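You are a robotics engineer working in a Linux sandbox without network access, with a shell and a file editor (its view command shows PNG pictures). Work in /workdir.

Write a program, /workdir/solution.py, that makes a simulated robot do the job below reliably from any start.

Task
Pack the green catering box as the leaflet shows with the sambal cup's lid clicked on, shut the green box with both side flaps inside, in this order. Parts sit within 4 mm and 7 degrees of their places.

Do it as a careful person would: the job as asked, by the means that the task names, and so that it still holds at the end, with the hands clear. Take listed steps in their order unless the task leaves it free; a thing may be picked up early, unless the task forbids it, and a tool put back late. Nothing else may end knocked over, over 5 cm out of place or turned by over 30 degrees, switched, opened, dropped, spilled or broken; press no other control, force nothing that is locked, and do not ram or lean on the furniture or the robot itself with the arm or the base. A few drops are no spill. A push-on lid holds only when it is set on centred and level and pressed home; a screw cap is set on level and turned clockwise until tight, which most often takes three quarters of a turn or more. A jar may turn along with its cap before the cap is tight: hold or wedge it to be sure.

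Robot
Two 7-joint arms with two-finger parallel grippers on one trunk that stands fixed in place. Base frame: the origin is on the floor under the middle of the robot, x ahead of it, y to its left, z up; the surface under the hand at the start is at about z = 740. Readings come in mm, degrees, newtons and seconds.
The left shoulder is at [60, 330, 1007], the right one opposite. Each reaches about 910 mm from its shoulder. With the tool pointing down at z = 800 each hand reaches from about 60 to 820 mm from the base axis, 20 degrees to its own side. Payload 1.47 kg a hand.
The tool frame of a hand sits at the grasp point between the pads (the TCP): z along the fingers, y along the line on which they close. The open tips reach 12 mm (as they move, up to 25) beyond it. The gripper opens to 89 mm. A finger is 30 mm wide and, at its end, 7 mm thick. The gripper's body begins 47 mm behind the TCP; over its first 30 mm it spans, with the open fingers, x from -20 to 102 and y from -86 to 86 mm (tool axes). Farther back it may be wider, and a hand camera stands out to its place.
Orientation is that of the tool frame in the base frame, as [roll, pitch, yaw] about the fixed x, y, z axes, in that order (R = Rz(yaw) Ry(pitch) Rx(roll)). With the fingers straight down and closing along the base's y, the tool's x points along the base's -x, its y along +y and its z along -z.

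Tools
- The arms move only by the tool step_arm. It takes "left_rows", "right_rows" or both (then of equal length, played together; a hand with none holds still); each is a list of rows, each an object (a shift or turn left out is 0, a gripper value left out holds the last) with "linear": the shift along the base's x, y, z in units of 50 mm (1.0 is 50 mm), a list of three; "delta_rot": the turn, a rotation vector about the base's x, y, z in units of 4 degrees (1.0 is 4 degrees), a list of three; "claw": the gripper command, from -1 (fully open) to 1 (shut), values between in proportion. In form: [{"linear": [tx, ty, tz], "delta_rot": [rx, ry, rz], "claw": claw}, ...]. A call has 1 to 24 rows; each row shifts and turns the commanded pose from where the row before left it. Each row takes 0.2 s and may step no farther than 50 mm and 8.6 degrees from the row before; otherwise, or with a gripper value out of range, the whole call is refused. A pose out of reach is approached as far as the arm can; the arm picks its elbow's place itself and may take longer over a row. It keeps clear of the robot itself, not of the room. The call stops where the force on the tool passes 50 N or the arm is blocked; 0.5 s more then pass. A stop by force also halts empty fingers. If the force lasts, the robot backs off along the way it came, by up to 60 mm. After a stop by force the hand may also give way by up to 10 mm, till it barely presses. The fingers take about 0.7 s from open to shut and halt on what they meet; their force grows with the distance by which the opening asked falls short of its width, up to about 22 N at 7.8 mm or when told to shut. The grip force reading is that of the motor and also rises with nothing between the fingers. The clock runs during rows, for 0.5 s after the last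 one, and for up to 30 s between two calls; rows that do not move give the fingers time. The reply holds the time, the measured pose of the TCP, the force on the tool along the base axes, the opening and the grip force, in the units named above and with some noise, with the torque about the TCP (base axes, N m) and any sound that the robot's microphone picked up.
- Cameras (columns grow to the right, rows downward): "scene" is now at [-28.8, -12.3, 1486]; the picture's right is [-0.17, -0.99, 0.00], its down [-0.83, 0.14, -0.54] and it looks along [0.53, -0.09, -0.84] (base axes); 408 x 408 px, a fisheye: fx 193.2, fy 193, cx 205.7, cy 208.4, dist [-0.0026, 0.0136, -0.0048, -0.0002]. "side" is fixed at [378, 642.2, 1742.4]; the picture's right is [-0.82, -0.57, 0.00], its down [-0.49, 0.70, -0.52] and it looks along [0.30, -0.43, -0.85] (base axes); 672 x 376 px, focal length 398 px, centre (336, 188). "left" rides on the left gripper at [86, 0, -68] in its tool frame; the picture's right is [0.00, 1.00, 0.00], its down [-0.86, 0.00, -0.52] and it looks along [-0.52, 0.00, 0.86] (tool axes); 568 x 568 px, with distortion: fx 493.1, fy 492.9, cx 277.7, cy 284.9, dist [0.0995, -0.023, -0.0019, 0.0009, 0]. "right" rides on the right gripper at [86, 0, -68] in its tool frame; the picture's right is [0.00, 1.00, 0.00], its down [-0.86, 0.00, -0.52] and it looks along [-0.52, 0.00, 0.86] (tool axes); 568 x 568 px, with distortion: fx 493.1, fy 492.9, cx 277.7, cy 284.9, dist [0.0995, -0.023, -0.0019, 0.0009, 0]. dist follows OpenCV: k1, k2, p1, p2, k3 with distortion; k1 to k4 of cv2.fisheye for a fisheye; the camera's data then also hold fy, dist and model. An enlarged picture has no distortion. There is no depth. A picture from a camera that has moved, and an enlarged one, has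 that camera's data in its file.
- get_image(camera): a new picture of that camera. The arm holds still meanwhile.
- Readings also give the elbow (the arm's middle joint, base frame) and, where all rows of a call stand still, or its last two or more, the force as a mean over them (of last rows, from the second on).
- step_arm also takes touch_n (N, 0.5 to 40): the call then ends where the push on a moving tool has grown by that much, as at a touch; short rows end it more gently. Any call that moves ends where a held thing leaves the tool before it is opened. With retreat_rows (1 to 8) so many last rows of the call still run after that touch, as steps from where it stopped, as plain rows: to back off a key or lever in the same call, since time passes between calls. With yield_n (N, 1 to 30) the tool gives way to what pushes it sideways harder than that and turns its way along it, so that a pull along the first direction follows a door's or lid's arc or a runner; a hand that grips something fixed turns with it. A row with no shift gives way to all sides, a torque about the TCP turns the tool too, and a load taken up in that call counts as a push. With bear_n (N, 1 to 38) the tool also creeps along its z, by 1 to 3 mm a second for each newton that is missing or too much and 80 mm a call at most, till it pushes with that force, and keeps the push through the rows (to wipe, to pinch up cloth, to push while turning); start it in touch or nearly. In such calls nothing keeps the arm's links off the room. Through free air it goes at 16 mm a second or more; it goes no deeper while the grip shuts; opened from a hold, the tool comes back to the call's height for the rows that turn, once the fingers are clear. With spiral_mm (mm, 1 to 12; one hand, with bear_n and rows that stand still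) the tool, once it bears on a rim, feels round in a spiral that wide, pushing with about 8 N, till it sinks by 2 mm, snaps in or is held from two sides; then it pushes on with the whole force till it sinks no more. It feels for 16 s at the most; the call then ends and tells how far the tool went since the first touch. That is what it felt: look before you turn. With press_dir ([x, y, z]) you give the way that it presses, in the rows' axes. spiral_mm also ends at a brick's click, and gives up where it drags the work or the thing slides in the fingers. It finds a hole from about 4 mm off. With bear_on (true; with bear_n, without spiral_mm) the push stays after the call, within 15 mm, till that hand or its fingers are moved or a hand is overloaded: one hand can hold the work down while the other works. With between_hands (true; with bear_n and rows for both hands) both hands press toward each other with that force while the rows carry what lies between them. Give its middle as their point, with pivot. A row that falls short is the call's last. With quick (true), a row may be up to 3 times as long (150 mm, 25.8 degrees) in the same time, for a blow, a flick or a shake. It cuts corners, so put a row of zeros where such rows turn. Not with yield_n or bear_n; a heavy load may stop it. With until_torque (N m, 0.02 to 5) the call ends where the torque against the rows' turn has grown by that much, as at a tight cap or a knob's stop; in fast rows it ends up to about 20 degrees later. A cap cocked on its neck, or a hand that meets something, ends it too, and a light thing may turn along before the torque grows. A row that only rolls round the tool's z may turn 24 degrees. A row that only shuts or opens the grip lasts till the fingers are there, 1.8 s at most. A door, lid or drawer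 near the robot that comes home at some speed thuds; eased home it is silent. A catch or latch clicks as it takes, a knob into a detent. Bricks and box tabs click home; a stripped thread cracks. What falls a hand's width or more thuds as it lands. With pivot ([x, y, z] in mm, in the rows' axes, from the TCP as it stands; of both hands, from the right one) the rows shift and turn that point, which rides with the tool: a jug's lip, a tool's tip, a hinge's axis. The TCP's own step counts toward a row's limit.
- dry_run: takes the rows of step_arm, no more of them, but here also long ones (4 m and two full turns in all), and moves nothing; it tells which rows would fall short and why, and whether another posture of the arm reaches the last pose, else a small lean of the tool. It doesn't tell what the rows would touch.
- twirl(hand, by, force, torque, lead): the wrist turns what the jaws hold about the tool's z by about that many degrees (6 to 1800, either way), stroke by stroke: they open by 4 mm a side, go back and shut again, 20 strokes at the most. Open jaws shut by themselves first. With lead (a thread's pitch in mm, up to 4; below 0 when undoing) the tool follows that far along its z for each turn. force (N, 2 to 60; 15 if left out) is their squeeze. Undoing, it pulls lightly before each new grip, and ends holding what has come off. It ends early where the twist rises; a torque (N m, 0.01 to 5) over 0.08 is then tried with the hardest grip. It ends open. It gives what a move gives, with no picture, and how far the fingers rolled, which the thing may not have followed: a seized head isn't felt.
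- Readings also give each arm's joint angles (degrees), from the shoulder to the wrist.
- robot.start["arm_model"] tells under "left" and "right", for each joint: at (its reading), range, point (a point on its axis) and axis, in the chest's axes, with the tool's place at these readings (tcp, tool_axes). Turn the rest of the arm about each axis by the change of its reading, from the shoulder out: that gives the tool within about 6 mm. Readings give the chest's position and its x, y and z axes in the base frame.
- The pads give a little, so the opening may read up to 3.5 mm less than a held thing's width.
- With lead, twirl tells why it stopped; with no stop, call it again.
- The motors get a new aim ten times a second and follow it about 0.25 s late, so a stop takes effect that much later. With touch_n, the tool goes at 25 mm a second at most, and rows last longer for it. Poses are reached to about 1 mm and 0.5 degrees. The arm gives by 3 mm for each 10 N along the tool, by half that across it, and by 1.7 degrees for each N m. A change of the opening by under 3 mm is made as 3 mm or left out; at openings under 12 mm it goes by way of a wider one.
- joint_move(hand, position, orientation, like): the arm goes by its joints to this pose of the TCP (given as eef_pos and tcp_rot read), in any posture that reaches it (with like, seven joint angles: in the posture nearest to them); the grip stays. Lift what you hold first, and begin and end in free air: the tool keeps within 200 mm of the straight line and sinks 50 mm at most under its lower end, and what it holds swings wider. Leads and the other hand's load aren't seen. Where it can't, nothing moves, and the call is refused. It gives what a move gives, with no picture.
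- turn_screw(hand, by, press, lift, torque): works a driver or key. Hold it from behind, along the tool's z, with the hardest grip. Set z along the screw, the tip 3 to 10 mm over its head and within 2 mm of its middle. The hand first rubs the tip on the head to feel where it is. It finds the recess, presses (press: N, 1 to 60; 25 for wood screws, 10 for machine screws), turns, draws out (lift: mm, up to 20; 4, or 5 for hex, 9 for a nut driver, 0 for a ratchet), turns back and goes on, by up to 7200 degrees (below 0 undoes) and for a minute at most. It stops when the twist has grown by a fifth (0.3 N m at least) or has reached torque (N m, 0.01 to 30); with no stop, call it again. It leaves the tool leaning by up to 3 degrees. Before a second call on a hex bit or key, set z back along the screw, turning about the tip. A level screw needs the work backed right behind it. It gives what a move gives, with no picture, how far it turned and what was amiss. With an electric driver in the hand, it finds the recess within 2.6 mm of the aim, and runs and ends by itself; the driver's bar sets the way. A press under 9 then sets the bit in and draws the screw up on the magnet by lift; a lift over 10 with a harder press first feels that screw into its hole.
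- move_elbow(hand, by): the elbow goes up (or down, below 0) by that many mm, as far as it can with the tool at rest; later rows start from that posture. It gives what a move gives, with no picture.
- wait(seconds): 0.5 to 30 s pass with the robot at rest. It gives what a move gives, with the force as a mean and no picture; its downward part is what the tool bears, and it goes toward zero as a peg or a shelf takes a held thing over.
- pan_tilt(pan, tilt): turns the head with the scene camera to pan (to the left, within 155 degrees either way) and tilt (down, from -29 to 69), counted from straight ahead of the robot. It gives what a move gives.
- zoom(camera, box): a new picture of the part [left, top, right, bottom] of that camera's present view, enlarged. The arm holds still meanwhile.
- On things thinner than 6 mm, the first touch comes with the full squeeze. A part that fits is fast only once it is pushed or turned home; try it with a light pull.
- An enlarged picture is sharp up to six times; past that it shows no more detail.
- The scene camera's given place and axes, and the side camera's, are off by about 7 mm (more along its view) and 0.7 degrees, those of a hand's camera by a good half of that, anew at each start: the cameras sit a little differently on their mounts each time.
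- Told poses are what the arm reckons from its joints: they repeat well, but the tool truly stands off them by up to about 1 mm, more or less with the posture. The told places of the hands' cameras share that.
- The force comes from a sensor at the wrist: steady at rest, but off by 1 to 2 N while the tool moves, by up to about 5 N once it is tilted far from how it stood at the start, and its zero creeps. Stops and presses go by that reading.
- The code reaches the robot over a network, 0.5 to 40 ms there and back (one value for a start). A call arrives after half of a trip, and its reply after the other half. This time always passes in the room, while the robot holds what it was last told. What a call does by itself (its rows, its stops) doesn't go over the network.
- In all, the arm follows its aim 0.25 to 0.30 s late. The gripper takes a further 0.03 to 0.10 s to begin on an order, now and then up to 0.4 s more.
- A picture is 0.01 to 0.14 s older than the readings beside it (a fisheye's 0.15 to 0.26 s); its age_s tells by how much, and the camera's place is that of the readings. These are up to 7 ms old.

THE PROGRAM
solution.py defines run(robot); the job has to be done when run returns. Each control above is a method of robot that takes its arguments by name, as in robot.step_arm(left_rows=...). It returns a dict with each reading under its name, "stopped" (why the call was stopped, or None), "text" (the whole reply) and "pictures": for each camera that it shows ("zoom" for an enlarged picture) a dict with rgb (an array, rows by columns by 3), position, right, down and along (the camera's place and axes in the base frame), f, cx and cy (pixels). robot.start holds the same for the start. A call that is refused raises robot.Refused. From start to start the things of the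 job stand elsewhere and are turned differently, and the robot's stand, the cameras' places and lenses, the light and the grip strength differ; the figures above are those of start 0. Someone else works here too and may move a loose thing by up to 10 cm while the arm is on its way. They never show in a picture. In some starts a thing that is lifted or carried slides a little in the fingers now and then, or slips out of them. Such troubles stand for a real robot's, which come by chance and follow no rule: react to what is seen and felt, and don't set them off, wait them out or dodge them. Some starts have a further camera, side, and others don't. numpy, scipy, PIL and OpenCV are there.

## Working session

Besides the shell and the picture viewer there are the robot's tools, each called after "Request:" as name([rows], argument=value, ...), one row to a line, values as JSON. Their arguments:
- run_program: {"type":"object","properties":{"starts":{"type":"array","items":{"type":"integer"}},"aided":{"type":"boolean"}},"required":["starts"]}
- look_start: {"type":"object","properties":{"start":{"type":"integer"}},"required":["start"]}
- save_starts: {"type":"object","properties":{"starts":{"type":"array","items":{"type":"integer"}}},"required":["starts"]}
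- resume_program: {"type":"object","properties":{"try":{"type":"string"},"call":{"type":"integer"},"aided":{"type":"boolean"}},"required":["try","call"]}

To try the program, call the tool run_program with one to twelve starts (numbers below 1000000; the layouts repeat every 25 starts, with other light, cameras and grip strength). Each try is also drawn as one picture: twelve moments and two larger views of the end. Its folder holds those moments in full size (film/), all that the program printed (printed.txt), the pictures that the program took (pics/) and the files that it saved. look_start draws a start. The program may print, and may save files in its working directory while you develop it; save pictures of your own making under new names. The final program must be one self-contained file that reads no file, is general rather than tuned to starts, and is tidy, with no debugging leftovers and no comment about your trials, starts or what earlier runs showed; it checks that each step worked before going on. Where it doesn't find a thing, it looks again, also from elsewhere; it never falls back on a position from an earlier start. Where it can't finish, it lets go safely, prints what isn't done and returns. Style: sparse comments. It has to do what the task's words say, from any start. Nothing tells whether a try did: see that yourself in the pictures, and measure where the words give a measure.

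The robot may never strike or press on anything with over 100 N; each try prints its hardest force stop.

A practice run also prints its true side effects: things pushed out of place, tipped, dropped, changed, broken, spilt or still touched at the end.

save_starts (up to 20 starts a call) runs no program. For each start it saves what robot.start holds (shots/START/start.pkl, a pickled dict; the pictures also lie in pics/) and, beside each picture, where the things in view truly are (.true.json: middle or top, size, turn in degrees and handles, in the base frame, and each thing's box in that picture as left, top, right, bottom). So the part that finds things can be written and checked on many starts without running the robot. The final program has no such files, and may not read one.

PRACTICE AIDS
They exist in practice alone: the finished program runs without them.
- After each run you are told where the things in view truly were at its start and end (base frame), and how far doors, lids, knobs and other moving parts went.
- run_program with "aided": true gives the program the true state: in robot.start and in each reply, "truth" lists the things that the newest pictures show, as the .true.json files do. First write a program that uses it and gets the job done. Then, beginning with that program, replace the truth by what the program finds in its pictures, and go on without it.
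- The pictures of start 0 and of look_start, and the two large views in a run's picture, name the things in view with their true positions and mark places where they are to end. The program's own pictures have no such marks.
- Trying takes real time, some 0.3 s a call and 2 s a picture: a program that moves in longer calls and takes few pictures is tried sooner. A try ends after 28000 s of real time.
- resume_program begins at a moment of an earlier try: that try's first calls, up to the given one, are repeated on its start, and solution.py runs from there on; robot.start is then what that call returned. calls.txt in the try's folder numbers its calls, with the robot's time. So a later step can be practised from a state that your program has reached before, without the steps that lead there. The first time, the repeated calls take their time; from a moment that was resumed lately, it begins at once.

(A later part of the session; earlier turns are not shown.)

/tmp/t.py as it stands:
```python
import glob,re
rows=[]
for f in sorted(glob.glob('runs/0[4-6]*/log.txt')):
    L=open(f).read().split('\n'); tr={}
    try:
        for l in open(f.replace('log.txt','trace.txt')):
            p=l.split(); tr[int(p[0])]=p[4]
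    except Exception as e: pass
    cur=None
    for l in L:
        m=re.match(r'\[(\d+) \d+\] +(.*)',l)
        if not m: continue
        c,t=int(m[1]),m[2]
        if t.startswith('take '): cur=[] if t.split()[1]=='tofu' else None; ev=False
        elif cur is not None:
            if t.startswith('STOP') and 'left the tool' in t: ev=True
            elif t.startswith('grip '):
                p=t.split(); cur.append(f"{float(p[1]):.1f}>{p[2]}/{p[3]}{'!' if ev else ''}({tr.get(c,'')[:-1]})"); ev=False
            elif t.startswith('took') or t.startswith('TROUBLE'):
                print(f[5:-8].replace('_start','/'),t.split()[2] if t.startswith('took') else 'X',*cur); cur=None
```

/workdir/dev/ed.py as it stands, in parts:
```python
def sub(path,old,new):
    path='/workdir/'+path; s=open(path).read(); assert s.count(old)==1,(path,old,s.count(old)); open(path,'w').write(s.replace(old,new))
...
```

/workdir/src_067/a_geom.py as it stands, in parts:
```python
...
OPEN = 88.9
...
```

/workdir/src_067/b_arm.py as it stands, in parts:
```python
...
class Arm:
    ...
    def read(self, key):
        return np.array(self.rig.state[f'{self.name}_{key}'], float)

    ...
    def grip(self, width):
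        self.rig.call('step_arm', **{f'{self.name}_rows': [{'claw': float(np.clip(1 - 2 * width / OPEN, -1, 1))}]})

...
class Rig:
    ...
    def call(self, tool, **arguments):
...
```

```bash
cd /workdir; sed -n 222,470p src/g_job.py
```

```text
        if not self.update('box', views):
            raise self.miss('box')
        for view in views:
            view.tool = at['box'] @ inv(self.eyes.fit('box', [view], at['box'], NEARBY).pose) @ view.tool
        contents = self.scene.contents()
        for name in contents:
            if name == 'liner' and len(contents) > 1:
                self.update(name, views, NEARBY, (8 if len(contents) == 2 else 5, 5, 3, 3), enough=0.3)
            elif not (name == 'cup' and self.scene.capped or self.update(name, views)):
                self.lost.append(name)

    def look_round_box(self):
        """Finds how the box stands and how far its lid and flaps are turned."""
        first = self.free_arm(self.middle('box'))
        views = [self.look(arm, self.middle('box'), 380, 0, turn) for arm in (first, first.other) for turn in (-70, 0, 70)]
        if not self.accept('box', self.eyes.fit_box(views, self.scene.at['box']), hinges=True):
            raise self.miss('box')
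        return views

    # ------------------------------------------------------------ handling

    def check_load(self, arm, view=None):
        """Makes sure that what a hand should hold is still in it."""
        if not arm.load:
            return
        name, pose = arm.load.name, arm.pose @ arm.load.pose
        if name not in FOODS:
            held = arm.width > (arm.load.way.grip.width + 2 * arm.load.way.grip.squeeze) / 3
        elif name == 'tofu' and arm.read('finger_force') < 0.8:
            held = self.eyes.fit(name, [view or self.eyes.snap(arm)], pose, BETWEEN_PADS, axes=arm.pose).agreement > 0.2
        else:
            held = arm.read('finger_force') >= 0.8
        if not held:
            arm.load = None
            self.scene.fallen.add(name)
            self.scene.move(name, raised(level(pose), TABLE - pose[2, 3]))
            if self.scene.inside(name) and apart(self.scene.at[name], self.scene.target(name)) < 35:
                self.scene.move(name, self.scene.target(name))
            raise self.miss(name, 'slipped out of the fingers')

    def close_on(self, arm, name, grip):
        """Shuts the fingers on a thing, on food no harder than it needs; False if it is not between them."""
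        arm.grip(grip.squeeze)
        if name not in FOODS:
            return (grip.width + 2 * grip.squeeze) / 3 < arm.width < grip.width + 3
        for rung in range(5):  # the fingers may overshoot by 3 mm, which breaks tofu that is already squeezed
            force = arm.read('finger_force')
            self.rig.call('wait', seconds=0.5)
            if (force + arm.read('finger_force')) / 2 > (0.8 if name == 'tofu' and grip.width < 40 and rung else 2):
                return abs(arm.width - grip.width) < 5
            if arm.width < grip.width - 3:
                break
            arm.grip(arm.width - 2)
        return False

    def take(self, name, way):
        """Grips a thing where it lies."""
        arm, hold, at = way.arm, way.turn @ way.grasp, self.scene.at
        inside, before = self.scene.inside(name), at[name]

        def see(views):
            if inside:
                self.register(views[0])
            if not self.update(name, views, enough=0.35 if name in self.scene.fallen else SEEN) or apart(before, at[name]) > 10:
                raise self.miss(name)

        views = []
        with contextlib.suppress(OutOfSight):
            if not inside:
                slant = 25 if tilt_of(at[name] @ hold) < 165 else 0
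                views.append(self.look(arm, self.middle(name), 400 if name == 'box' else 300, slant, 0, self.scene.blocks(name)))
                see(views)
                if name in TOPS and name not in self.scene.fallen and self.eyes.patterns.get(name) is None:
                    self.eyes.patterns[name] = self.eyes.pattern(name, views[0], at[name])
        arm.grip(way.grip.approach)
        self.scene.failed.append(at[name] @ hold)
        self.travel(arm, hover(at[name], hold, way.out))
        see([self.eyes.snap(arm)] + (views if name == 'box' or tilt_of(at[name] @ hold) < 140 else []))
        goal = at[name] @ hold
        self.step(arm, shift(*45 * way.out) @ goal)
        try:
            stopped = self.follow({arm: arm.path([arm.pose, goal], 10)[1:]}, touch_n=5)
            if apart(arm.pose, goal) > 7:
                raise Trouble(stopped or f'the fingers cannot get to the {name}')
            self.settle(arm, raised(goal, 2 if stopped else 0))
            fit = self.eyes.fit(name, [self.eyes.snap(arm)], at[name], NEARBY)
            if name not in ('box', 'liner') and fit.shown > 0.15 and fit.agreement < 0.25:
                raise self.miss(name)
            if not self.close_on(arm, name, way.grip):
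                arm.grip(way.grip.approach)
                raise self.miss(name, 'is not between the fingers')
        except Trouble:
            self.lost.append(name)
            self.step(arm, hover(at[name], hold, way.out), step=20)
            raise
        self.scene.failed.pop()
        origin = at.pop(name) @ way.turn
        arm.load = Load(name, inv(arm.pose) @ origin, self.scene.shape(name), origin, way)

    def box_stands(self, watcher):
        """Whether the resting hand sees the box where it is believed to be."""
        view = self.eyes.snap(watcher)
        fit = self.eyes.fit('box', [view], self.scene.at['box'])
        return fit.agreement > SEEN and apart(fit.pose, self.scene.at['box']) < 8

    def aim(self, arm, spot):
        """The tool's pose for letting go of the load: in its place, or else at a spot on the table."""
        name = arm.load.name
        return (self.scene.target(name) @ GRIP[name].drop if spot is None else raised(spot, 1)) @ inv(arm.load.pose)

    def sight(self, arm, spot, anew=True):
        """Looks at the load in the fingers, and past it at its place."""
        view, name, pose = self.eyes.snap(arm), arm.load.name, arm.load.pose
        self.check_load(arm, view)
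        if name == 'cap' or name in FOODS:
            fit = self.eyes.fit(name, [view], view.tool @ pose, BETWEEN_PADS if name == 'cap' else ALONG_PADS, axes=view.tool)
            if fit.agreement > SEEN:
                arm.load = arm.load._replace(pose=inv(view.tool) @ fit.pose)
        if spot is None and anew and (name == 'liner' or not self.register(view)) and not self.box_stands(arm.other):
            raise self.miss('box')
        return view

    def lift(self, arm):
        grasp = inv(arm.load.pose)
        if arm.pose[2, 3] < hover(arm.load.origin, grasp)[2, 3]:
            aside = way_out(self.scene, arm)
            if aside is not None:
                self.step(arm, raised(arm.pose, 5), aside @ raised(arm.pose, 5), step=10)
                arm.load = arm.load._replace(origin=aside @ arm.load.origin)
            self.step(arm, hover(arm.pose @ arm.load.pose, grasp, arm.load.way.out), step=20)
        self.check_load(arm)

    def bring(self, arm, spot):
        """Lifts the load and carries it to just above its goal."""
        self.lift(arm)
        name, above = arm.load.name, hover(self.aim(arm, spot) @ arm.load.pose, inv(arm.load.pose))
        capping = name == 'cap' and spot is None and not self.scene.clicked
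        aside = [shift(*(-d * unit(above[:3, 0] * (1, 1, 0)))) @ above for d in (40, 25)]
        self.travel(arm, *(aside if capping and tilt_of(above) < 165 else []), above)
        view = self.sight(arm, spot)
        if capping and not self.update('cup', [view], NEARBY, enough=0.4):
            raise self.miss('cup')
        low = raised(self.aim(arm, spot), 20)
        self.step(arm, hover(low @ arm.load.pose, inv(arm.load.pose)), low, step=20)
        if name != 'liner' and spot is None:
            self.sight(arm, spot, not capping)
        self.settle(arm, raised(self.aim(arm, spot), 20))

    def put(self, arm, spot=None):
        """Sets the load down in its place, or else at a spot on the table, and lets go."""
        name, grip, goal = arm.load.name, arm.load.way.grip, self.aim(arm, spot)
        if name == 'cap' and spot is None and not self.scene.clicked:
            self.click(arm, goal)
        else:
            self.lower(arm, goal, spot is None)
        self.scene.move(name, self.scene.target(name) if spot is None else spot)
        arm.grip(grip.release if spot is None else max(grip.approach, min(grip.release + 10, OPEN)))
        arm.load = None
        self.step(arm, arm.pose @ shift(z=-12), raised(arm.pose @ shift(z=-12), HOVER - 12), step=20)

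    def lower(self, arm, goal, in_box):
        """Brings the load down to goal; where it lands on a divider, or a finger on the rim, it tries a little to the side."""
        across = unit(goal[:3, 1] * (1, 1, 0))
        inward = across * np.sign(across @ (self.scene.at['box'] - goal)[:3, 3]) if in_box else across
        stopped = None
        for aside, short in ((0, 4), (1.5, 4), (-1.5, 4), (3, 4), (0, 8)) if in_box else ((0, 20),):
            target = shift(*aside * inward) @ goal
            if stopped:
                self.step(arm, raised(arm.pose, 6), raised(target, arm.pose[2, 3] + 6 - goal[2, 3]))
            stopped = self.follow({arm: arm.path([arm.pose, target], 10)[1:]}, touch_n=5)
            if apart(arm.pose, target) < short:
                return
        raise Trouble(stopped or f'the {arm.load.name} cannot be brought down there')

    def click(self, arm, goal):
        """Hooks the tilted cap over the cup's rim, draws the cup in under it, levels it and presses it home."""
        def held(frame, x, z, tilt=12):
            return frame @ shift(x + 20, 0, z) @ ry(tilt) @ shift(-20) @ inv(frame) @ goal

        def merit(frame):
            gap = room_for_hand(held(frame, 4.5, 1), arm.width, self.scene.obstacles('cup'))
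            return 3 * min(gap, 2) + 50 * arm.solve(held(frame, 4.5, 1))[1][0] - frame[:2, 0] @ offset

        offset, seat = self.scene.remedy('cup')[0], shift(*(goal @ arm.load.pose)[:3, 3])
        frame = max((seat @ rz(bearing(goal[:3, 1]) + turn) for turn in (90, -90)), key=merit)
        self.step(arm, held(frame, 4.5, 14), held(frame, 4.5, 6), step=10)
        idle = arm.force
        if not self.creep(arm, 1, idle, lambda force: force > 1.2, 12):
            raise Trouble('the cap does not meet the cup')
        z = arm.pose[2, 3] - held(frame, 4.5, 0)[2, 3] + 1.5
        self.step(arm, held(frame, 4.5, z))
        self.unhindered(self.follow({arm: [held(frame, x, z) for x in np.linspace(4.5, -0.3, 5)[1:]]
                                     + [held(frame, -0.3 - k / 2, z - k / 2, 12 - 12 * k) for k in np.linspace(0, 1, 6)]}))
        if arm.force[2] - idle[2] > 1.5:
            raise Trouble('the cap does not go over the rim')
        self.settle(arm, shift(*offset, z - 0.5) @ goal)
        self.press_home(arm, idle, 19)

    def press_home(self, arm, idle, most):
        self.rig.heard = ''
        self.creep(arm, 1.5, idle, lambda force: force > most or 'snap' in self.rig.heard)
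        self.creep(arm, -2, idle, lambda force: force < 2.5)
        self.scene.clicked = 'snap' in self.rig.heard

    def plan(self, name, goal):
        if name in ('box', 'liner') or self.scene.stands(name):
            return best_transfer(self.arms, self.scene, name, goal) or best_transfer(self.arms, self.scene, name, goal, 3)
        return None

    def move(self, name, way, spot):
        self.take(name, way)
        self.bring(way.arm, spot)
        self.put(way.arm, spot)

    def carry(self, name, spot=None):
        """Takes a thing to its place, or else to a spot on the table; if need be, by way of other spots."""
        goal = self.scene.target(name) if spot is None else spot
        for _ in range(5):
            way = self.plan(name, goal)
            if way:
                return self.move(name, way, spot)
            if not (self.set_aside(name, goal) or self.rescue(name) or self.uncover(name)):
                break
        raise self.miss(name, 'is out of reach')

    def set_aside(self, name, goal=None, reserved=()):
        """Puts a thing on a free spot, from where it can go to its goal; False if there is none."""
        found = []
        if name in ('box', 'liner') or self.scene.stands(name) and can_pick(self.arms, self.scene, name):
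            for spot in side_spots(self.scene, name, reserved)[:150]:
                way = best_transfer(self.arms, self.scene, name, spot)
                onward = way and (goal is None or best_transfer(self.arms, self.scene.after(name, spot), name, goal))
                if onward:
                    found.append((way.cost + (goal is not None and onward.cost) + 2 * len(found), len(found), way, spot))
                    if min(found)[0] < 15 + 6 * len(found):
                        break
        if found:
            self.move(name, *min(found)[2:])
        return bool(found)

    def rescue(self, name):
        """Gets a thing that has tipped over, or lies in a tight place, upright onto the free table; False if it cannot."""
        plan = righting(self.arms, self.scene, name)
        if plan:
            (self.move if len(plan) == 2 else self.turn_over)(name, *plan)
            self.hunt(name, self.middle(name))
        return bool(plan)

    def uncover(self, name):
```

```bash
cd /workdir; cat src/b_arm.py; grep -n "GRIP\|Grip" src/c_things.py src/f_plan.py
```

```text
# ---------------------------------------------------------------- the arms

Load = collections.namedtuple('Load', 'name pose shape origin way')


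class Arm:
    def __init__(self, rig, name):
        self.rig, self.name = rig, name
        self.side = 1 if name == 'left' else -1
        model, chest = rig.state['arm_model'][name], np.array(rig.state['chest position'])
        self.zero, self.limits = np.array(model['at']), np.array(model['range'])
        self.pivots, self.axes = np.array(model['point']) + chest, unit(np.array(model['axis']))
        self.tool = shift(*(model['tcp'] + chest))
        self.tool[:3, :3] = np.array(model['tool_axes']).T
        self.mount = self.told_mount = inv(self.pose) @ camera_pose(rig.state['pictures'][name])
        self.grey = np.full(3, 128, np.float32)
        self.rest = viewpoint([430, 0, 790], 590, 90 * self.side, -44)
        self.other = self.load = None

    def read(self, key):
        return np.array(self.rig.state[f'{self.name}_{key}'], float)

    @property
    def pose(self):
        pose = shift(*self.read('eef_pos'))
        pose[:3, :3] = Rotation.from_euler('xyz', self.read('tcp_rot'), degrees=True).as_matrix()
        return pose

    @property
    def width(self):
        return float(self.read('grip_width'))

    @property
    def force(self):
        return self.read('contact_force')

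    @property
    def burden(self):
        return carried(self.load.pose, self.load.shape) if self.load else []

    def azimuth(self, point):
        return bearing(np.asarray(point)[..., :2] - self.pivots[0, :2])

    def twist(self, pose):
        """The camera's heading, counted from the way the arm points."""
        return wrap(bearing(pose[..., :3, 1]) + 90 - self.azimuth(pose[..., :3, 3]))

    def forward(self, joints):
        """The tool's poses, and a point on each joint's axis and its direction."""
        turn, offset = np.eye(3)[None], np.zeros((len(joints), 3))
        points, axes = [], []
        for angle, pivot, axis in zip((joints - self.zero).T, self.pivots, self.axes):
            points.append(turn @ pivot + offset)
            axes.append(np.broadcast_to(turn @ axis, offset.shape))
            turn = turn @ Rotation.from_rotvec(np.outer(angle, axis), degrees=True).as_matrix()
            offset = points[-1] - turn @ pivot
        poses = np.tile(np.eye(4), (len(joints), 1, 1))
        poses[:, :3, :3], poses[:, :3, 3] = turn, offset
        return poses @ self.tool, np.stack(points, 1), np.stack(axes, 1)

    def leeway(self, poses, points, obstacles):
        """How far the arm stays from the wall on the right, from the other shoulder and from the tall things ahead."""
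        hand = poses[:, 1] @ np.array([(111, 0, -80, 1), (0, 70, -60, 1), (0, -70, -60, 1)]).T - 10
        tall = [(middle, half) for middle, half in obstacles if middle[2, 3] > TABLE + 70 and middle[0, 3] > 200]
        gaps = [points[:, 2:, 1] - (90, 90, 75, 75, 60) - self.rig.wall, hand - self.rig.wall,
                norm(points[:, 4:] - self.other.pivots[0]) - 220]
        gaps += [distances(spots, tall) - 66 for spots in np.linspace(points[:, 4], points[:, 3], 6)[:3] if tall]
        return np.hstack(gaps).min(1)

    def converge(self, joints, poses, rounds, swivel=False):
        """Moves joint angles by the least that reaches the poses; the third joint only if it may swivel."""
        for _ in range(rounds):
            reached, points, axes = self.forward(joints)
            error = np.hstack([(poses - reached)[:, :3, 3], 250 * np.radians(turn_between(reached, poses))])
            jac = np.concatenate([np.cross(axes, reached[:, None, :3, 3] - points), 250 * axes], -1)
            jac[:, 2] *= swivel
            step = np.linalg.solve(jac.transpose(0, 2, 1) @ jac + 100 * np.eye(6), error[..., None])
            step = np.degrees(jac @ step)[..., 0]
            joints = joints + step * np.minimum(1, 25 / (np.abs(step).max(1, keepdims=True) + 1e-9))
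            joints[:, 3] = np.maximum(joints[:, 3], 30)
        return joints, points, norm(error)

    def solve(self, poses, spare=0.0, obstacles=()):
        """Joint angles with the elbow up, and whether each pose is within easy reach."""
        poses = np.asarray(poses).reshape(-1, 4, 4)
        joints = np.tile([0.0, 10, 0, 100, 0, 70, 0], (len(poses), 1))
        joints[:, 0], joints[:, 6] = -self.side * self.azimuth(poses[:, :3, 3]), self.side * self.twist(poses)
        joints, points, error = self.converge(joints, poses, 18)
        room = np.c_[joints - self.limits[:, 0] - 6, self.limits[:, 1] - joints - 6, 159 - joints[:, 3],
                     joints[:, 3] - 32, joints[:, 5] - 9, self.leeway(poses, points, obstacles) / 2 + 2]
        return joints, (error < 1) & (room.min(1) > spare)

    def steady_rows(self, poses):
        """How many of the poses the arm can follow before its elbow has drifted aside."""
        joints = self.read('joint angles')[None]
        for row, pose in enumerate(poses):
            joints = self.converge(joints, pose[None], 3, swivel=True)[0]
            if abs(joints[0, 2]) > 22:
                return max(row, 1)
        return len(poses)

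    def glide(self, a, b, share):
        """Poses between a and b that keep the wrist off its stop."""
        heading = [self.twist(p) + self.azimuth(p[:3, 3]) for p in (a, b)]
        first = rz(-heading[0]) @ a
        tilt = turn_between(first, rz(-heading[1]) @ b)
        poses = np.array([rz(heading[0] + s * (heading[1] - heading[0])) @ spin(s * tilt) @ first for s in share])
        poses[:, :3, 3] = a[:3, 3] + np.outer(share, b[:3, 3] - a[:3, 3])
        return poses

    def path(self, stops, step=40.0, turn=8.0):
        """One pose a row, from the first stop through the others, resting for a row at each corner."""
        poses = [stops[0]]
        for a, b in zip(stops, stops[1:]):
            probe = self.glide(a, b, np.linspace(0, 1, 5))
            angle = norm(turn_between(probe[:-1], probe[1:])).max() * 4
            rows = max(1, int(np.ceil(max(norm(b[:3, 3] - a[:3, 3]) / step, angle / turn))))
            poses += [*self.glide(a, b, np.arange(1, rows + 1) / rows), b]
        return np.array(poses[:-1])

    def grip(self, width):
        self.rig.call('step_arm', **{f'{self.name}_rows': [{'claw': float(np.clip(1 - 2 * width / OPEN, -1, 1))}]})

    def swing(self, pose, joints):
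        """Goes to a pose in free air by the joints."""
        angles = Rotation.from_matrix(pose[:3, :3]).as_euler('xyz', degrees=True)
        return self.rig.call('joint_move', hand=self.name, position=pose[:3, 3].tolist(), orientation=angles.tolist(),
                             like=joints.tolist())['stopped']


class Rig:
    def __init__(self, robot):
        self.robot, self.state, self.heard, self.wall = robot, dict(robot.start), '', NEAREST_WALL
        self.arms = self.left, self.right = Arm(self, 'left'), Arm(self, 'right')
        self.left.other, self.right.other = self.right, self.left

    def call(self, tool, **arguments):
        try:
            reply = getattr(self.robot, tool)(**arguments)
        except self.robot.Refused as refusal:
            raise Trouble(f'{tool} was refused: {refusal}')
        self.state.update(reply)
        self.heard += str(reply.get('heard', ''))
        return reply

    def play(self, paths, **options):
        """Runs the arms' paths together and lets them come to rest; returns why they stopped early, if they did."""
        steps = np.array([np.r_[np.c_[np.diff(poses[:, :3, 3], axis=0) / 50, turn_between(poses[:-1], poses[1:]) / 4], np.zeros((2, 6))]
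                          for poses in paths.values()])
        parts = (np.maximum(norm(steps[..., :3]), norm(steps[..., 3:]) / 2.1).max(0) + 1).astype(int)
        steps = np.repeat(steps / parts[:, None], parts, 1)
        for first in range(0, parts.sum(), 24):
            rows = {f'{arm.name}_rows': [{'linear': row[:3].tolist(), 'delta_rot': row[3:].tolist()} for row in some]
                    for arm, some in zip(paths, steps[:, first:first + 24])}
            stopped = self.call('step_arm', **rows, **options)['stopped']
            if stopped:
                return stopped
        return None


def viewpoint(target, distance, heading, slant=0.0):
    """The tool pose whose camera faces target: from straight above, or slanted toward heading."""
    return shift(*target) @ rz(heading) @ ry(-slant) @ rz(-90) @ rx(180) @ shift(z=-distance) @ inv(MOUNT)
src/c_things.py:166:Grip = collections.namedtuple('Grip', 'width approach squeeze release drop')
src/c_things.py:167:GRIP = {'box': Grip(0.4, 24, 0, 14, shift(0, 0, 0.5)),
src/c_things.py:168:        'liner': Grip(2, 18, 0, 12, shift(0, 0, 0.5)),
src/c_things.py:169:        'rice': Grip(52, 72, 50, 57, shift(0, 1, 8)),
src/c_things.py:170:        'drumstick': Grip(39, 60, 36.5, 43, shift(1, -2, 14) @ rz(-2)),
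src/c_things.py:171:        'cup': Grip(39.6, 60, 36, 45, shift(-0.8, 0, 0.5)),
src/c_things.py:172:        'cap': Grip(44.6, 62, 37, 49, shift(0, 0, 0.5)),
src/c_things.py:173:        'tofu': Grip(23.5, 44, 25.8, 28, shift(0, 0, 10)),
src/c_things.py:174:        'tempeh': Grip(20, 40, 17.5, 23.5, shift(0, 0, 10)),
src/c_things.py:175:        'cucumber': Grip(24.8, 44, 22.5, 28, shift(0, 1.5, 14))}
src/c_things.py:195:    poses = [pinch(point, h, lean, GRIP[name].width, depth, roll) for point, h, depth, roll in ways for lean in LEANS]
src/f_plan.py:104:    grip, (poses, dislike) = GRIP[name], grasps(name)
src/f_plan.py:136:    opening = GRIP[name].release + 3 if scene.inside(name) else GRIP[name].approach
src/f_plan.py:189:        grip = Grip(*np.minimum(np.array(GRIP[name][:4]) + wider, OPEN), np.eye(4))
src/f_plan.py:264:    obstacles, grip = scene.obstacles(name), GRIP[name]
src/f_plan.py:338:    box, grip, (poses, dislike) = scene.at['box'], GRIP['box']._replace(approach=14), grasps('box')
```

```bash
cd /workdir; export OMP_NUM_THREADS=1 OPENBLAS_NUM_THREADS=1; timeout 100 python3 /tmp/t.py 2>&1 | grep '!' | cut -c1-330 | tail -40; sed -n 160,202p src/c_things.py; sed -n 170,215p src/f_plan.py
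```

```text
042/22 0/60 53.5>53.7/0.2!(1.6) 51.3>51.7/0.8(0.9)
042/22 0/60 53.5>54.1/0.2!(1.6) 51.3>52.7/3.6!(1.6)
044/9 90/0 30.0>29.6/0.0(1.0) 21.5>22.0/0.2!(1.5) 30.0>30.4/0.0(1.0) 20.2>20.4/2.4(1.2)
044/9 90/0 30.0>29.6/0.0(1.0) 23.7>24.0/0.2(0.9) 30.0>30.0/0.1(1.0) 21.5>21.6/0.6!(1.5) 30.0>30.0/0.0(1.0) 20.2>20.4/2.0(0.9) 30.0>29.6/0.1(1.0) 18.9>19.6/2.5(1.2)
048/42 X 30.0>30.0/0.0(1.4) 21.5>21.4/0.0!(1.6) 30.0>29.7/0.0(1.0) 20.2>20.5/1.7(1.0) 30.0>30.4/0.1(1.0) 18.9>19.5/2.6!(1.5)
053/41 90/0 25.8>26.0/0.0(1.1) 22.9>23.2/0.1!(1.6) 21.5>21.6/1.7(1.0)
053/64 270/26 25.8>25.6/0.4(1.0) 23.6>23.7/0.1!(1.5) 21.7>21.6/2.2(0.9)
055/52 90/0 25.8>26.0/0.5(1.0) 22.0>22.0/2.0!(1.2)
056/60 90/0 25.8>25.7/0.6(1.2) 23.7>24.0/0.1!(1.4) 22.0>21.6/1.0(1.2)
062/109 90/0 25.8>25.7/0.4(1.0) 23.7>26.0/0.0!(1.3) 21.1>21.2/2.2(0.9)
063/111 270/12 25.8>25.7/0.0(1.1) 23.7>24.6/0.4!(1.3) 22.6>22.6/0.1!(1.3) 21.0>21.1/2.8(1.0)
063/114 270/26 25.8>26.0/0.1(1.2) 22.4>22.0/2.0!(0.7)
065/122 90/0 25.8>26.0/0.2(1.1) 22.4>22.8/0.0!(1.3) 21.2>23.7/0.1!(1.5) 18.9>19.6/2.7!(1.4)
066/5 0/52 54.6>54.8/0.1(1.2) 52.8>53.5/0.4!(1.4) 51.5>52.1/1.2(1.5)
066/5 0/52 54.6>54.8/0.0(1.0) 52.8>52.8/0.4!(1.1)
067/130 90/0 25.8>25.9/0.4(1.1) 23.9>23.8/0.6!(1.2)
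067/131 90/0 25.8>25.9/0.3(1.0) 23.9>24.1/0.1!(1.2) 22.1>22.3/0.1!(1.8) 21.0>21.6/1.2!(1.5) 19.2>19.4/3.1(1.0)
    corner = np.interp(abs(lean), [0, 20], [15.5, 5])
    ahead = np.sign(lean) * (15.5 * np.cos(np.radians(lean)) - corner)
    above = 15.5 * abs(np.sin(np.radians(lean))) - depth
    return shift(*point) @ rz(heading) @ rx(roll) @ shift(ahead, 0, above) @ downward(0, lean) @ shift(z=-tip(width))


Grip = collections.namedtuple('Grip', 'width approach squeeze release drop')
GRIP = {'box': Grip(0.4, 24, 0, 14, shift(0, 0, 0.5)),
        'liner': Grip(2, 18, 0, 12, shift(0, 0, 0.5)),
        'rice': Grip(52, 72, 50, 57, shift(0, 1, 8)),
        'drumstick': Grip(39, 60, 36.5, 43, shift(1, -2, 14) @ rz(-2)),
        'cup': Grip(39.6, 60, 36, 45, shift(-0.8, 0, 0.5)),
        'cap': Grip(44.6, 62, 37, 49, shift(0, 0, 0.5)),
        'tofu': Grip(23.5, 44, 25.8, 28, shift(0, 0, 10)),
        'tempeh': Grip(20, 40, 17.5, 23.5, shift(0, 0, 10)),
        'cucumber': Grip(24.8, 44, 22.5, 28, shift(0, 1.5, 14))}
LEANS = (0, 12, 20, 26, 32, 38, -12, -20)
HOVER = 72.0


@functools.cache
def grasps(name):
    """Ways to hold a thing, as the tool's poses in the thing's frame, and how much each is disliked."""
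    if name == 'box':
        ways = [((s * 101.5, -10, 35), h, 0, 11 * s * np.sign(h)) for s in (1, -1) for h in (-90, 90)]
        ways += [((x, -66.5, 35), h, 0, 7 if h == 0 else -7) for x in (0, -45, 45) for h in (0, 180)]
    elif name == 'liner':
        ways = [((x, y, 8), h, 0, 0) for x, y in ((0, 8.2), (-55, -23.6), (62, 58.8), (-60, 58.8)) for h in (0, 180)]
        ways += [((x, y, 8), h, 0, 0) for x, y in ((-23.7, 31), (26.3, -22), (59, -22)) for h in (90, -90)]
    elif name == 'drumstick':
        ways = [((-20, 0, 14.3), h, 5, 19 if h == 0 else -19) for h in (0, 180)]
    else:
        height = {'rice': 17, 'cup': 15, 'cap': 1.5, 'tofu': 14.5, 'tempeh': 19, 'cucumber': 11.5}[name]
        headings = range(0, 360, 30) if name in ROUND else (0, 180) if name == 'cucumber' else (90, -90)
        ways = [((0, 0, height), h, 0, 0) for h in headings]
    poses = [pinch(point, h, lean, GRIP[name].width, depth, roll) for point, h, depth, roll in ways for lean in LEANS]
    return np.array(poses), np.array([abs(lean) + 12 * (lean < 0) + 0.1 * norm(w[0][:2]) for w in ways for lean in LEANS])


def fork(side, angle, fold, width=7.0, back=0.0, aside=0.0, out=0.0):
    """The tool's pose, in the box's frame, when the fingers straddle a flap from above."""
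    return (flap_frame(side, angle, fold) @ shift((30 + out) * side, -74 - back, -aside) @ rx(-90) @ rz(90 + 90 * side)
            @ shift(z=-tip(width)))
    for reach, heading in itertools.product(range(15, 121, 15), range(0, 360, 30)):
        aside = shift(*reach * rz(heading)[:3, 0])
        if (clearance(carried(aside, body), box, 10, out * HOVER / out[2]) > 6
                and clearance(body, others, 10, aside[:3, 3]) >= min(clearance(body, others, 10), 3) - 1
                and np.isfinite(strain(arm, aside @ arm.pose, others))):
            return aside
    return None


def odd_grasps(name, pose):
    """Ways to grip a thing across any of its sides, however it lies: (dislike, the tool's pose, grip)."""
    points, usual = np.vstack(FORMS[name]), grasps(name)[0][0, :3, 1]
    centre = apply(pose, (-20, 0, 14.3)) if name == 'drumstick' else middle(name, pose)
    height = centre[2] - apply(pose, points)[:, 2].min()
    sides = [(rz if name in ROUND else rx)(angle)[:3, 1] for angle in range(0, 180, 15)]
    if name not in (*ROUND, 'drumstick'):
        sides = np.eye(3)
    for side, sign in itertools.product(sides, (1, -1)):
        across, wider = sign * pose[:3, :3] @ side, np.ptp(points @ side) - np.ptp(points @ usual)
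        grip = Grip(*np.minimum(np.array(GRIP[name][:4]) + wider, OPEN), np.eye(4))
        roll = np.degrees(np.arcsin(np.clip(across[2], -1, 1)))
        if grip.width < 78 and abs(roll) < 40:
            for (lean, aside), depth in itertools.product(ODD_STANCES, {min(height - 2, d) for d in (2, 4, 7, 14)}):
                tool = pinch(centre, bearing(across) - 90, lean, grip.width, depth, roll) @ shift(aside)
                yield abs(lean) / 3 + abs(aside) / 2 + abs(roll) + 2 * (min(height - 2, 10) - min(depth, 10)), tool, grip


@functools.cache
def attitudes():
    ways = np.array(list(itertools.product(range(-58, 65, 2), range(-35, 36, 5))))
    return np.array([rx(roll) @ downward(0, lean) for lean, roll in ways]), np.abs(ways) @ (0.3, 1)


def footing(name, grasp, grip, rest):
    """The cost of letting a thing go so that it comes to lie as rest says, and its pose then, above the origin."""
    (turns, dislike), unit_block = attitudes(), corners((-1, 1), (-1, 1), (-1, 1))
    hand = np.vstack([apply(pose, unit_block * half) for width in (grip.width, grip.release) for pose, half in hand_blocks(width)])
    ups, thing = turns[:, 2, :3], apply(inv(grasp), np.vstack(FORMS[name]))
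    tilt = np.degrees(np.arccos(np.clip(ups @ (grasp if name in ROUND else rest @ grasp)[2, :3], -1, 1)))
    tilt = np.abs(tilt - tilt_of(rest) * (name in ROUND)) / (STEADY[name] if tilt_of(rest) < 1 else 8)
    fall = np.maximum((thing @ ups.T).min(0) - (hand @ ups.T).min(0) + 3, 0)
    cost = np.where((tilt < 1) & (fall < 9), 60 * tilt ** 2 + 1.5 * fall + dislike, np.inf)
    pose = turns[cost.argmin()] @ inv(grasp)
    return cost.min(), laid(name, shift(*-middle(name, pose)) @ pose, TABLE + fall[cost.argmin()])
```

```bash
cd /workdir; for s in 122 109 60; do echo == $s; ls runs/068_start$s*/ | head -20; tail -12 runs/068_start$s*/printed.txt | cut -c1-600; done
```

```text
== 122
calls.txt
film
film.png
log.txt
pics
printed.txt
shots.pkl
solution.py
trace.txt
t=400 cpu=21
== 109
calls.txt
film
film.png
log.txt
pics
printed.txt
shots.pkl
solution.py
trace.txt
t=399 cpu=21
== 60
calls.txt
film
film.png
log.txt
pics
printed.txt
shots.pkl
solution.py
trace.txt
t=383 cpu=21
```

```bash
cd /workdir; cat dev/wrap.py; for d in runs/067_start*; do echo "$d $(tail -1 $d/log.txt | cut -c1-40) | $(tail -1 $d/printed.txt | cut -c1-200) | calls $(wc -l < $d/calls.txt) $(stat -c %y $d/printed.txt | cut -c12-19)"; done
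```

```text
# ================= dev only
import pickle, time as _time, traceback
np.set_printoptions(precision=1, suppress=True, linewidth=200)
SHORT={'green catering box':'box','divided liner':'liner','paper rice parcel':'rice','fried drumstick':'drumstick','sambal cup':'cup','sambal cup lid':'cap','fried tofu':'tofu','fried tempeh':'tempeh','baby cucumber':'cucumber'}
BEGAN=_time.time(); WALL=[2100]
TRACE=open('trace.txt','w'); TR={}; HELD=set(); LOG=open('log.txt','w'); SHOTS=[]; J=[None]; NC=[0]; CTX=[]
def log(*a): print(f"[{NC[0]} {J[0].rig.state['time']:.0f}]",*a,file=LOG,flush=True)
def tpose(n):
    t=TR[n]; return shift(*t['centre'][:2],t['centre'][2]-t['size'][2]/2)@rz(t['yaw'])
def terr(n,P):
    if n not in TR or P is None: return ''
    T=tpose(n); per=360 if n in('box','liner','drumstick') else 180
    d=apply(P,(0,0,TR[n]['size'][2]/2))-TR[n]['centre']; d=d@level(P)[:3,:3]
    return f"err {d} "+('' if n in ROUND else f"{(yaw_of(P)-yaw_of(T)+per/2)%per-per/2:.1f}")
KNOWN={'stopped','text','time','chest position','chest axes','head pan, tilt','truth','arm_model','pictures'}|{h+'_'+k for h in('left','right') for k in('eef_pos','tcp_rot','contact_force','mean force','ft_torque','grip_width','finger_force','joint angles','elbow')}|{'taken'}|{h+" joints allow a turn about the tool's z of" for h in('left','right')}; SAID=set()
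def joints(): return ' '.join(a.name[0]+str(a.read('joint angles').round().astype(int).tolist()).replace(' ','') for a in J[0].arms)
_call=Rig.call
def call(self,tool,**k):
    if _time.time()-BEGAN>WALL[0]: raise RuntimeError('wall time is up')
    t0=self.state['time']; r=_call(self,tool,**k); NC[0]+=1
    if tool!='get_image':
        hs=[a for a in self.arms if a.name+'_rows' in k or k.get('hand')==a.name]
        print(NC[0],'/'.join(CTX[-2:]),tool[:5],max([len(k.get(a.name+'_rows',[])) for a in self.arms]),f"{r['time']-t0:.1f}s",*[f"{a.name[0]} {a.pose[:3,3].round(1)} {a.read('joint angles').round().astype(int).tolist()} w{a.width} g{a.read('finger_force')} F{a.force}" for a in hs],file=TRACE,flush=True)
    for t in r.get('truth') or []:
        n=SHORT.get(t['name'],t['name']); o=TR.get(n)
        if o and n in SIZE and n not in HELD and not any(a.load and a.load.name==n for a in self.arms) and norm(np.subtract(t['centre'],o['centre']))>8: log('  MOVED',n,o['centre'],'->',t['centre'],t['yaw'],t['tilt'],'/'.join(CTX))
        if n in HELD and not any(a.load and a.load.name==n for a in self.arms): HELD.discard(n)
        TR[n]=t
    HELD.update(a.load.name for a in self.arms if a.load)
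    if r.get('stopped'): log('STOP',tool,r['stopped'][:200],joints())
    extra=set(r)-KNOWN
    lines=[l for l in r['text'].split('\n') if l and l.split(':')[0] not in KNOWN and not l.startswith('stopped')]
    for l in lines:
        key=''.join(c for c in l if not c.isdigit())[:40]
        if key not in SAID or 'sound' in l or 'hear' in l: SAID.add(key); log('TEXT',tool,l[:260])
    return r
Rig.call=call
_snap=Eyes.snap
def snap(self,arm):
    v=_snap(self,arm); v.index=len(SHOTS)
    pic=dict(v.picture); pic['rgb']=cv2.imencode('.png',np.asarray(pic['rgb']))[1]
    SHOTS.append(dict(tool=v.tool.copy(),hand=arm.name,pic=pic,width=arm.width,truth=dict(TR),at=dict(self.scene.at),load=arm.load and tuple(arm.load[:2]),near=v.near,hinges=self.scene.hinges.copy(),ctx=list(CTX),call=NC[0],mount=arm.mount,grey=arm.grey,packed=self.scene.contents()))
    if arm.load and arm.load.name in TR: log('  held',v.index,terr(arm.load.name,v.tool@arm.load.pose),'tilt',TR[arm.load.name].get('tilt'),arm.width,arm.read('finger_force'),'J3',arm.read('joint angles')[2])
    return v
Eyes.snap=snap
_fit=Eyes.fit
def fit(self,name,views,guess,*a,**k):
    f=_fit(self,name,views,guess,*a,**k)
    if not CTX or CTX[-1] not in('search','locate','hollow_up'): log('  fit',name,[v.index for v in views],f'{f.agreement:.2f} moved {apart(f.pose,guess):.1f}',terr(name,f.pose),f.hinges if name=='box' else '')
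    return f
Eyes.fit=fit
def traced(cls,fn,after=None,quiet=False):
    f=getattr(cls,fn)
    def g(self,*a,**k):
        CTX.append(fn); t=_time.process_time()
        if not quiet: log(fn,*[x if isinstance(x,str) else x.name for x in a if isinstance(x,(str,Arm))])
        try: r=f(self,*a,**k)
        except Trouble as e: log('TROUBLE in',fn,e); raise
        finally: CTX.pop()
        if after: after(self,r,*a)
        return r
    setattr(cls,fn,g)
traced(Eyes,'search',lambda s,r,n,v,*a:log('  search',n,len(v),f'{r[0][0]:.2f}',terr(n,r[0].pose)) if 'locate' not in CTX else 0,True)
traced(Eyes,'calibrate',lambda s,r,*a:log('  mounts',*[np.r_[(inv(m.told_mount)@m.mount)[:3,3],10*turn_between(m.told_mount,m.mount)] for m in s.rig.arms],terr('box',s.scene.at.get('box'))))
def desc(G): return f"{round(bearing(G[:3,1])+90)%360}/{np.degrees(np.arcsin(G[2,0])):.0f}"
traced(Job,'take',lambda s,r,n,w:log('  took',w.arm.name,desc(w.grasp),f'cost {w.cost:.0f} width {w.arm.width} force {w.arm.read("finger_force")}'))
traced(Eyes,'locate',lambda s,r,n,v,p:log('  LOCATE',n,[w.index for w in v],f'{r.agreement:.2f}',r.pose is not None and f"tilt {tilt_of(r.pose):.0f} true {TR.get(n,{}).get('tilt')} err {middle(n,r.pose)-TR.get(n,{}).get('centre',0)} in {s.scene.after(n,r.pose).inside(n)}"),True)
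traced(Eyes,'hollow_up',lambda s,r,*a:log('  HOLLOW',np.array(r)*100,TR.get('cap',{}).get('tilt')),True)
_plan=rescue_plan
def rescue_plan(arms,scene,name,detour=True):
    t=_time.process_time(); r=_plan(arms,scene,name,detour)
    if detour:
        pickle.dump(dict(scene=vars(scene),start=START,wall=arms[0].rig.wall,name=name),open(f'rescue_{NC[0]}.pkl','wb'))
        log('  RESCUE',name,f'{_time.process_time()-t:.0f}s',r and f"{r[0].arm.name} cost {r[0].cost:.0f} pick {desc(scene.at[name]@r[0].grasp)} place {desc(r[1]@r[0].grasp)} tilt {tilt_of(r[1]):.0f} at {r[1][:3,3]} w {r[0].grip.width:.0f}/{r[0].grip.approach:.0f} out {r[0].out}")
    return r
traced(Job,'tucked',lambda s,r:log('  tucked',r))
for fn in ('survey','rescue','unload','bring','put','hunt','set_aside','set_box','shut','inspect','nudge','slide','click','press_cap','look_round_box','unfork','recover','tuck_in','press_lid','bend_lid','turn_over','lower','drag_box','uncover'): traced(Job,fn)
def result(n):
    if n not in TR or 'box' not in TR: return '?'
    B=tpose('box'); want=Scene(); want.at['box']=B; want.at['liner']=want.target('liner'); want.at['cup']=want.target('cup'); W=want.target(n); per=360 if n in('liner','drumstick') else 180
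    return f"{n[:4]}{apply(inv(W),TR[n]['centre'])-(0,0,TR[n]['size'][2]/2)}"+('' if n in ROUND else f"{(TR[n]['yaw']-yaw_of(B)+per/2)%per-per/2:.0f}")
def packed(s,r,n):
    log('  ALL',*[result(m) for m in s.scene.contents()])
    log('  RESULT',result(n),'believed',s.scene.error(n),joints()); pickle.dump(dict(wall=s.rig.wall,at=s.scene.at,trodden=s.scene.trodden,hinges=s.scene.hinges,clicked=s.scene.clicked,dishes=s.scene.dishes,mounts=[(a.mount,a.told_mount,a.grey) for a in s.arms],start=START),open(f'state_{NC[0]}.pkl','wb'))
traced(Job,'pack',packed)
_grip=Arm.grip
def peek(arm,tag):
    n=arm.load.name; J[0].eyes.snap(arm)
    if n in TR and n!='box': log('  '+tag,result(n),'tilt',TR[n]['tilt'],'box',TR['box']['centre'],TR['box']['yaw'],result('liner'),'lid',TR.get('box lid',{}).get('now'),'hand',arm.name[0],desc(inv(arm.load.pose)))
def grip(self,w):
    let=self.load and TR and CTX and CTX[-1]=='put'
    if let: peek(self,'BEFORE')
    r=_grip(self,w)
    if let: J[0].rig.call('wait',seconds=0.5); peek(self,'AFTER')
    if w<55 and w!=GRIP['box'].approach and w not in(18,44,40) and CTX and CTX[-1] in ('take','tuck_in','press_lid'): log('  grip',w,self.width,self.read('finger_force'))
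    return r
Arm.grip=grip
_creep=Job.creep
def creep(self,arm,depth,idle,done,*a):
    z=arm.pose[:3,3]; n=NC[0]; r=_creep(self,arm,depth,idle,done,*a); log('  creep',depth,r,NC[0]-n,arm.pose[:3,3]-z,arm.force-idle,self.rig.heard[-30:]); return r
Job.creep=creep
_check=Job.check_load
def check_load(self,arm,view=None):
    if not arm.load: return
    n=arm.load.name; P=arm.pose@arm.load.pose; O=arm.load.origin
    try: return _check(self,arm,view)
    except Trouble:
        J[0].rig.call('wait',seconds=1); J[0].rig.call('get_image',camera='scene'); J[0].eyes.snap(arm); t=TR.get(n,{})
        log('  SLIP',n,CTX,'from',O[:3,3],'at',P[:3,3],'lies',t.get('centre'),t.get('yaw'),'tilt',t.get('tilt'),t.get('foot_top_z'),'box',self.scene.at.get('box',np.eye(4))[:2,3]); raise
Job.check_load=check_load
_swing=Arm.swing
def swing(self,pose,like):
    q=self.read('joint angles'); r=_swing(self,pose,like)
    if np.abs(self.read('joint angles')-like).max()>25: log('  POSTURE',self.name,q.round(),'like',like.round(),'got',self.read('joint angles').round(),pose[:3,3].round())
    return r
Arm.swing=swing
_travel=Job.travel
def travel(self,arm,*goals,**k):
    try: return _travel(self,arm,*goals,**k)
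    except Trouble as e:
        if 'no free way' in str(e):
            log('  NOWAY',arm.name,arm.pose[:3,3],joints(),goals[0][:3,3],len(goals)); pickle.dump(dict(scene=vars(self.scene),state={k:v for k,v in self.rig.state.items() if k!='pictures'},arm=arm.name,goals=goals,wall=self.rig.wall,load=arm.load and tuple(arm.load[:4])+(None,)),open(f'noway_{NC[0]}.pkl','wb'))
        raise
Job.travel=travel
_init=Job.__init__
def init(self,robot): _init(self,robot); J[0]=self
Job.__init__=init
_run=run
def run(robot):
    global START
    START={k:v for k,v in robot.start.items() if k!='pictures'}; START['pictures']={h:robot.start['pictures'][h] for h in ('left','right') if h in robot.start.get('pictures',{})}
    t=_time.process_time()
    try: _run(robot)
    except Exception: log(traceback.format_exc()); print(traceback.format_exc()[-300:])
    pickle.dump(dict(shots=SHOTS,start=START),open('shots.pkl','wb'))
    print(f"t={J[0].rig.state['time']:.0f} cpu={_time.process_time()-t:.0f}",*([result(n) for n in ORDER] if TR else []))
runs/067_start130 [579 914] unload right | t=922 cpu=81 line[ 0.   1.  -0.5]-1 drum[ 1.7  0.9 -0.5]-1 rice[ 0.1  1.3 -1.5]0 cup[-0.9 -1.5 -1.5] cap[-0.9 -1.5 -0.5] tofu[ 0.2  1.3 -1. ]1 temp[-0.2 -0.3 -1.5]-2 cucu[ 0.9  0.7 -1. ]-1 | calls 580 17:50:27
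runs/067_start131 [604 907] unload right | t=915 cpu=75 line[ 1.  -1.  -0.5]0 drum[ 0.3  0.4 -0.5]0 rice[-0.6  0.3 -1.5]1 cup[-0.3 -0.5 -1.5] cap[-0.3 -0.5 -0.5] tofu[-0.2  0.5 -1. ]1 temp[ 0.3 -1.6 -1.5]0 cucu[ 0.2  0.7 -1. ]0 | calls 605 17:50:19
runs/067_start132 [649 988] unload right | t=996 cpu=84 line[ 2.   1.  -0.5]-2 drum[ 1.7  0.9 -0.5]-2 rice[ 1.2  3.3 -1.5]-1 cup[ 1.2  2.5 -1.5] cap[ 1.2  2.5 -0.5] tofu[ 1.2  0.2 -1. ]-1 temp[ 1.8 -1.3 -1.5]-2 cucu[-0.1  1.8 -1. ]-2 | calls 650 17:52:24
runs/067_start133  | t=1232 cpu=162 line[-0.1  2.2 -0.5]0 drum[ 0.6  4.5 -0.5]-1 rice[-0.7  5.9 -1.5]0 cup[-5.4 14.9 -1.5] cap[-5.4 14.9 -0.5] tofu[ 0.   6.2 -2. ]-2 temp[ 1.   5.3 -1.5]0 cucu[76.5 -9.3 21. ]-12 | calls 775 18:01:29
runs/067_start134 [632 981] unload right | t=989 cpu=86 line[ 1.   0.  -0.5]-1 drum[ 1.1  0.5 -0.5]2 rice[-1.2  1.3 -1.5]-0 cup[ 1.6 -0.5 -1.5] cap[ 1.6 -0.5 -0.5] tofu[ 0.6  1.  -1. ]1 temp[ 0.2 -1.  -1.5]-2 cucu[ 0.6  0.8 -1. ]-1 | calls 633 17:52:04
runs/067_start135 [586 881] unload right | t=889 cpu=71 line[-0.  -1.  -0.5]-1 drum[-0.3 -0.  -0.5]-2 rice[-0.9 -0.7 -1.5]0 cup[-0.8  0.5 -1.5] cap[-0.8  0.5 -0.5] tofu[ 0.2  0.3 -1. ]1 temp[ 0.8 -0.3 -1.5]-1 cucu[-0.1 -0.2 -1. ]-1 | calls 587 17:49:25
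runs/067_start136 [538 829] unload right | t=837 cpu=90 line[ 1.2 -0.7 -0.5]0 drum[-0.1 -0.  -0.5]0 rice[ 0.  -0.7 -1.5]0 cup[-0.2 -1.2 -1.5] cap[-0.2 -1.2 -0.5] tofu[ 1.  -0.3 -1. ]2 temp[ 0.7 -1.  -1.5]2 cucu[ 1.2 -1.6 -1. ]0 | calls 539 17:50:46
runs/067_start137 [544 822] unload right | t=829 cpu=70 line[ 0.   0.  -0.5]-1 drum[-0.3 -0.  -0.5]-1 rice[-0.9  1.3 -1.5]0 cup[-1.8 -0.5 -1.5] cap[-1.8 -0.5 -0.5] tofu[ 0.2  0.3 -1. ]0 temp[-0.2 -1.3 -1.5]0 cucu[-0.1  0.8 -1. ]-1 | calls 545 17:48:43
runs/067_start138 [694 1090] unload right | t=1095 cpu=143 line[-6.3 -0.3 -0.5]0 drum[-11.5   1.5  -0.5]0 rice[-9.6  1.  -1.5]0 cup[-10.5   0.3  -1.5] cap[-10.5   0.3  -0.5] tofu[-8.5  1.8 -1. ]3 temp[-8.5  2.4 -3.5]-1 cucu[144.4   6.   20. ]-8 | calls 695 17:54:57
runs/067_start139  | t=1385 cpu=145 line[ 0.   0.  -0.5]1 drum[-1.9  0.5 -0.5]2 rice[-1.2 -0.7 -1.5]1 cup[-0.4 -1.5 -1.5] cap[-0.4 -1.5 -0.5] tofu[-1.4  1.  -1. ]1 temp[ 0.2  0.  -1.5]2 cucu[ 0.6  0.8 -1. ]0 | calls 893 18:00:38
runs/067_start140 [550 867] unload right | t=875 cpu=81 line[-0.  -1.  -0.5]0 drum[-0.9 -0.5 -0.5]0 rice[-1.2  1.3 -1.5]0 cup[-0.4 -0.5 -1.5] cap[-0.4 -0.5 -0.5] tofu[-0.4  0.  -1. ]0 temp[ 0.2 -1.  -1.5]-1 cucu[-0.4  0.8 -1. ]0 | calls 551 17:49:11
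runs/067_start142 [534 820] unload right | t=828 cpu=81 line[ 0.   0.  -0.5]0 drum[-1.9  0.5 -0.5]0 rice[-1.2 -0.7 -1.5]1 cup[-0.4 -0.5 -1.5] cap[-0.4 -0.5 -0.5] tofu[-0.4  1.  -1. ]1 temp[ 0.2 -1.  -1.5]-0 cucu[-0.4 -0.2 -1. ]0 | calls 535 17:48:58
```

```bash
cd /workdir; exec python3 - <<'E'
exec(open('dev/ed.py').read())
sub('src/b_arm.py',"""        self.rig.call('step_arm', **{f'{self.name}_rows': [{'claw': float(np.clip(1 - 2 * width / OPEN, -1, 1))}]})""",
"""        return self.rig.call('step_arm', **{f'{self.name}_rows': [{'claw': float(np.clip(1 - 2 * width / OPEN, -1, 1))}]})['stopped']""")
sub('src/g_job.py',"""        for rung in range(5):  # the fingers may overshoot by 3 mm, which breaks tofu that is already squeezed
            force = arm.read('finger_force')
            self.rig.call('wait', seconds=0.5)
            if (force + arm.read('finger_force')) / 2 > (0.8 if name == 'tofu' and grip.width < 40 and rung else 2):
                return abs(arm.width - grip.width) < 5
            if arm.width < grip.width - 3:
                break
            arm.grip(arm.width - 2)
        return False
""","""        for _ in range(8):
            force, gentle = arm.read('finger_force'), name == 'tofu' and arm.width < min(grip.squeeze - 1, 40)
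            self.rig.call('wait', seconds=0.5)
            if (force + arm.read('finger_force')) / 2 > (0.8 if gentle else 2):
                return abs(arm.width - grip.width) < 5
            if arm.width < grip.width - 3:
                break
            if arm.grip(arm.width - 2):  # food that has shifted between the pads is taken anew, not squeezed harder
                arm.grip(grip.approach)
                arm.grip(grip.squeeze)
        return False
""")
E
```

```text
(no output)
```

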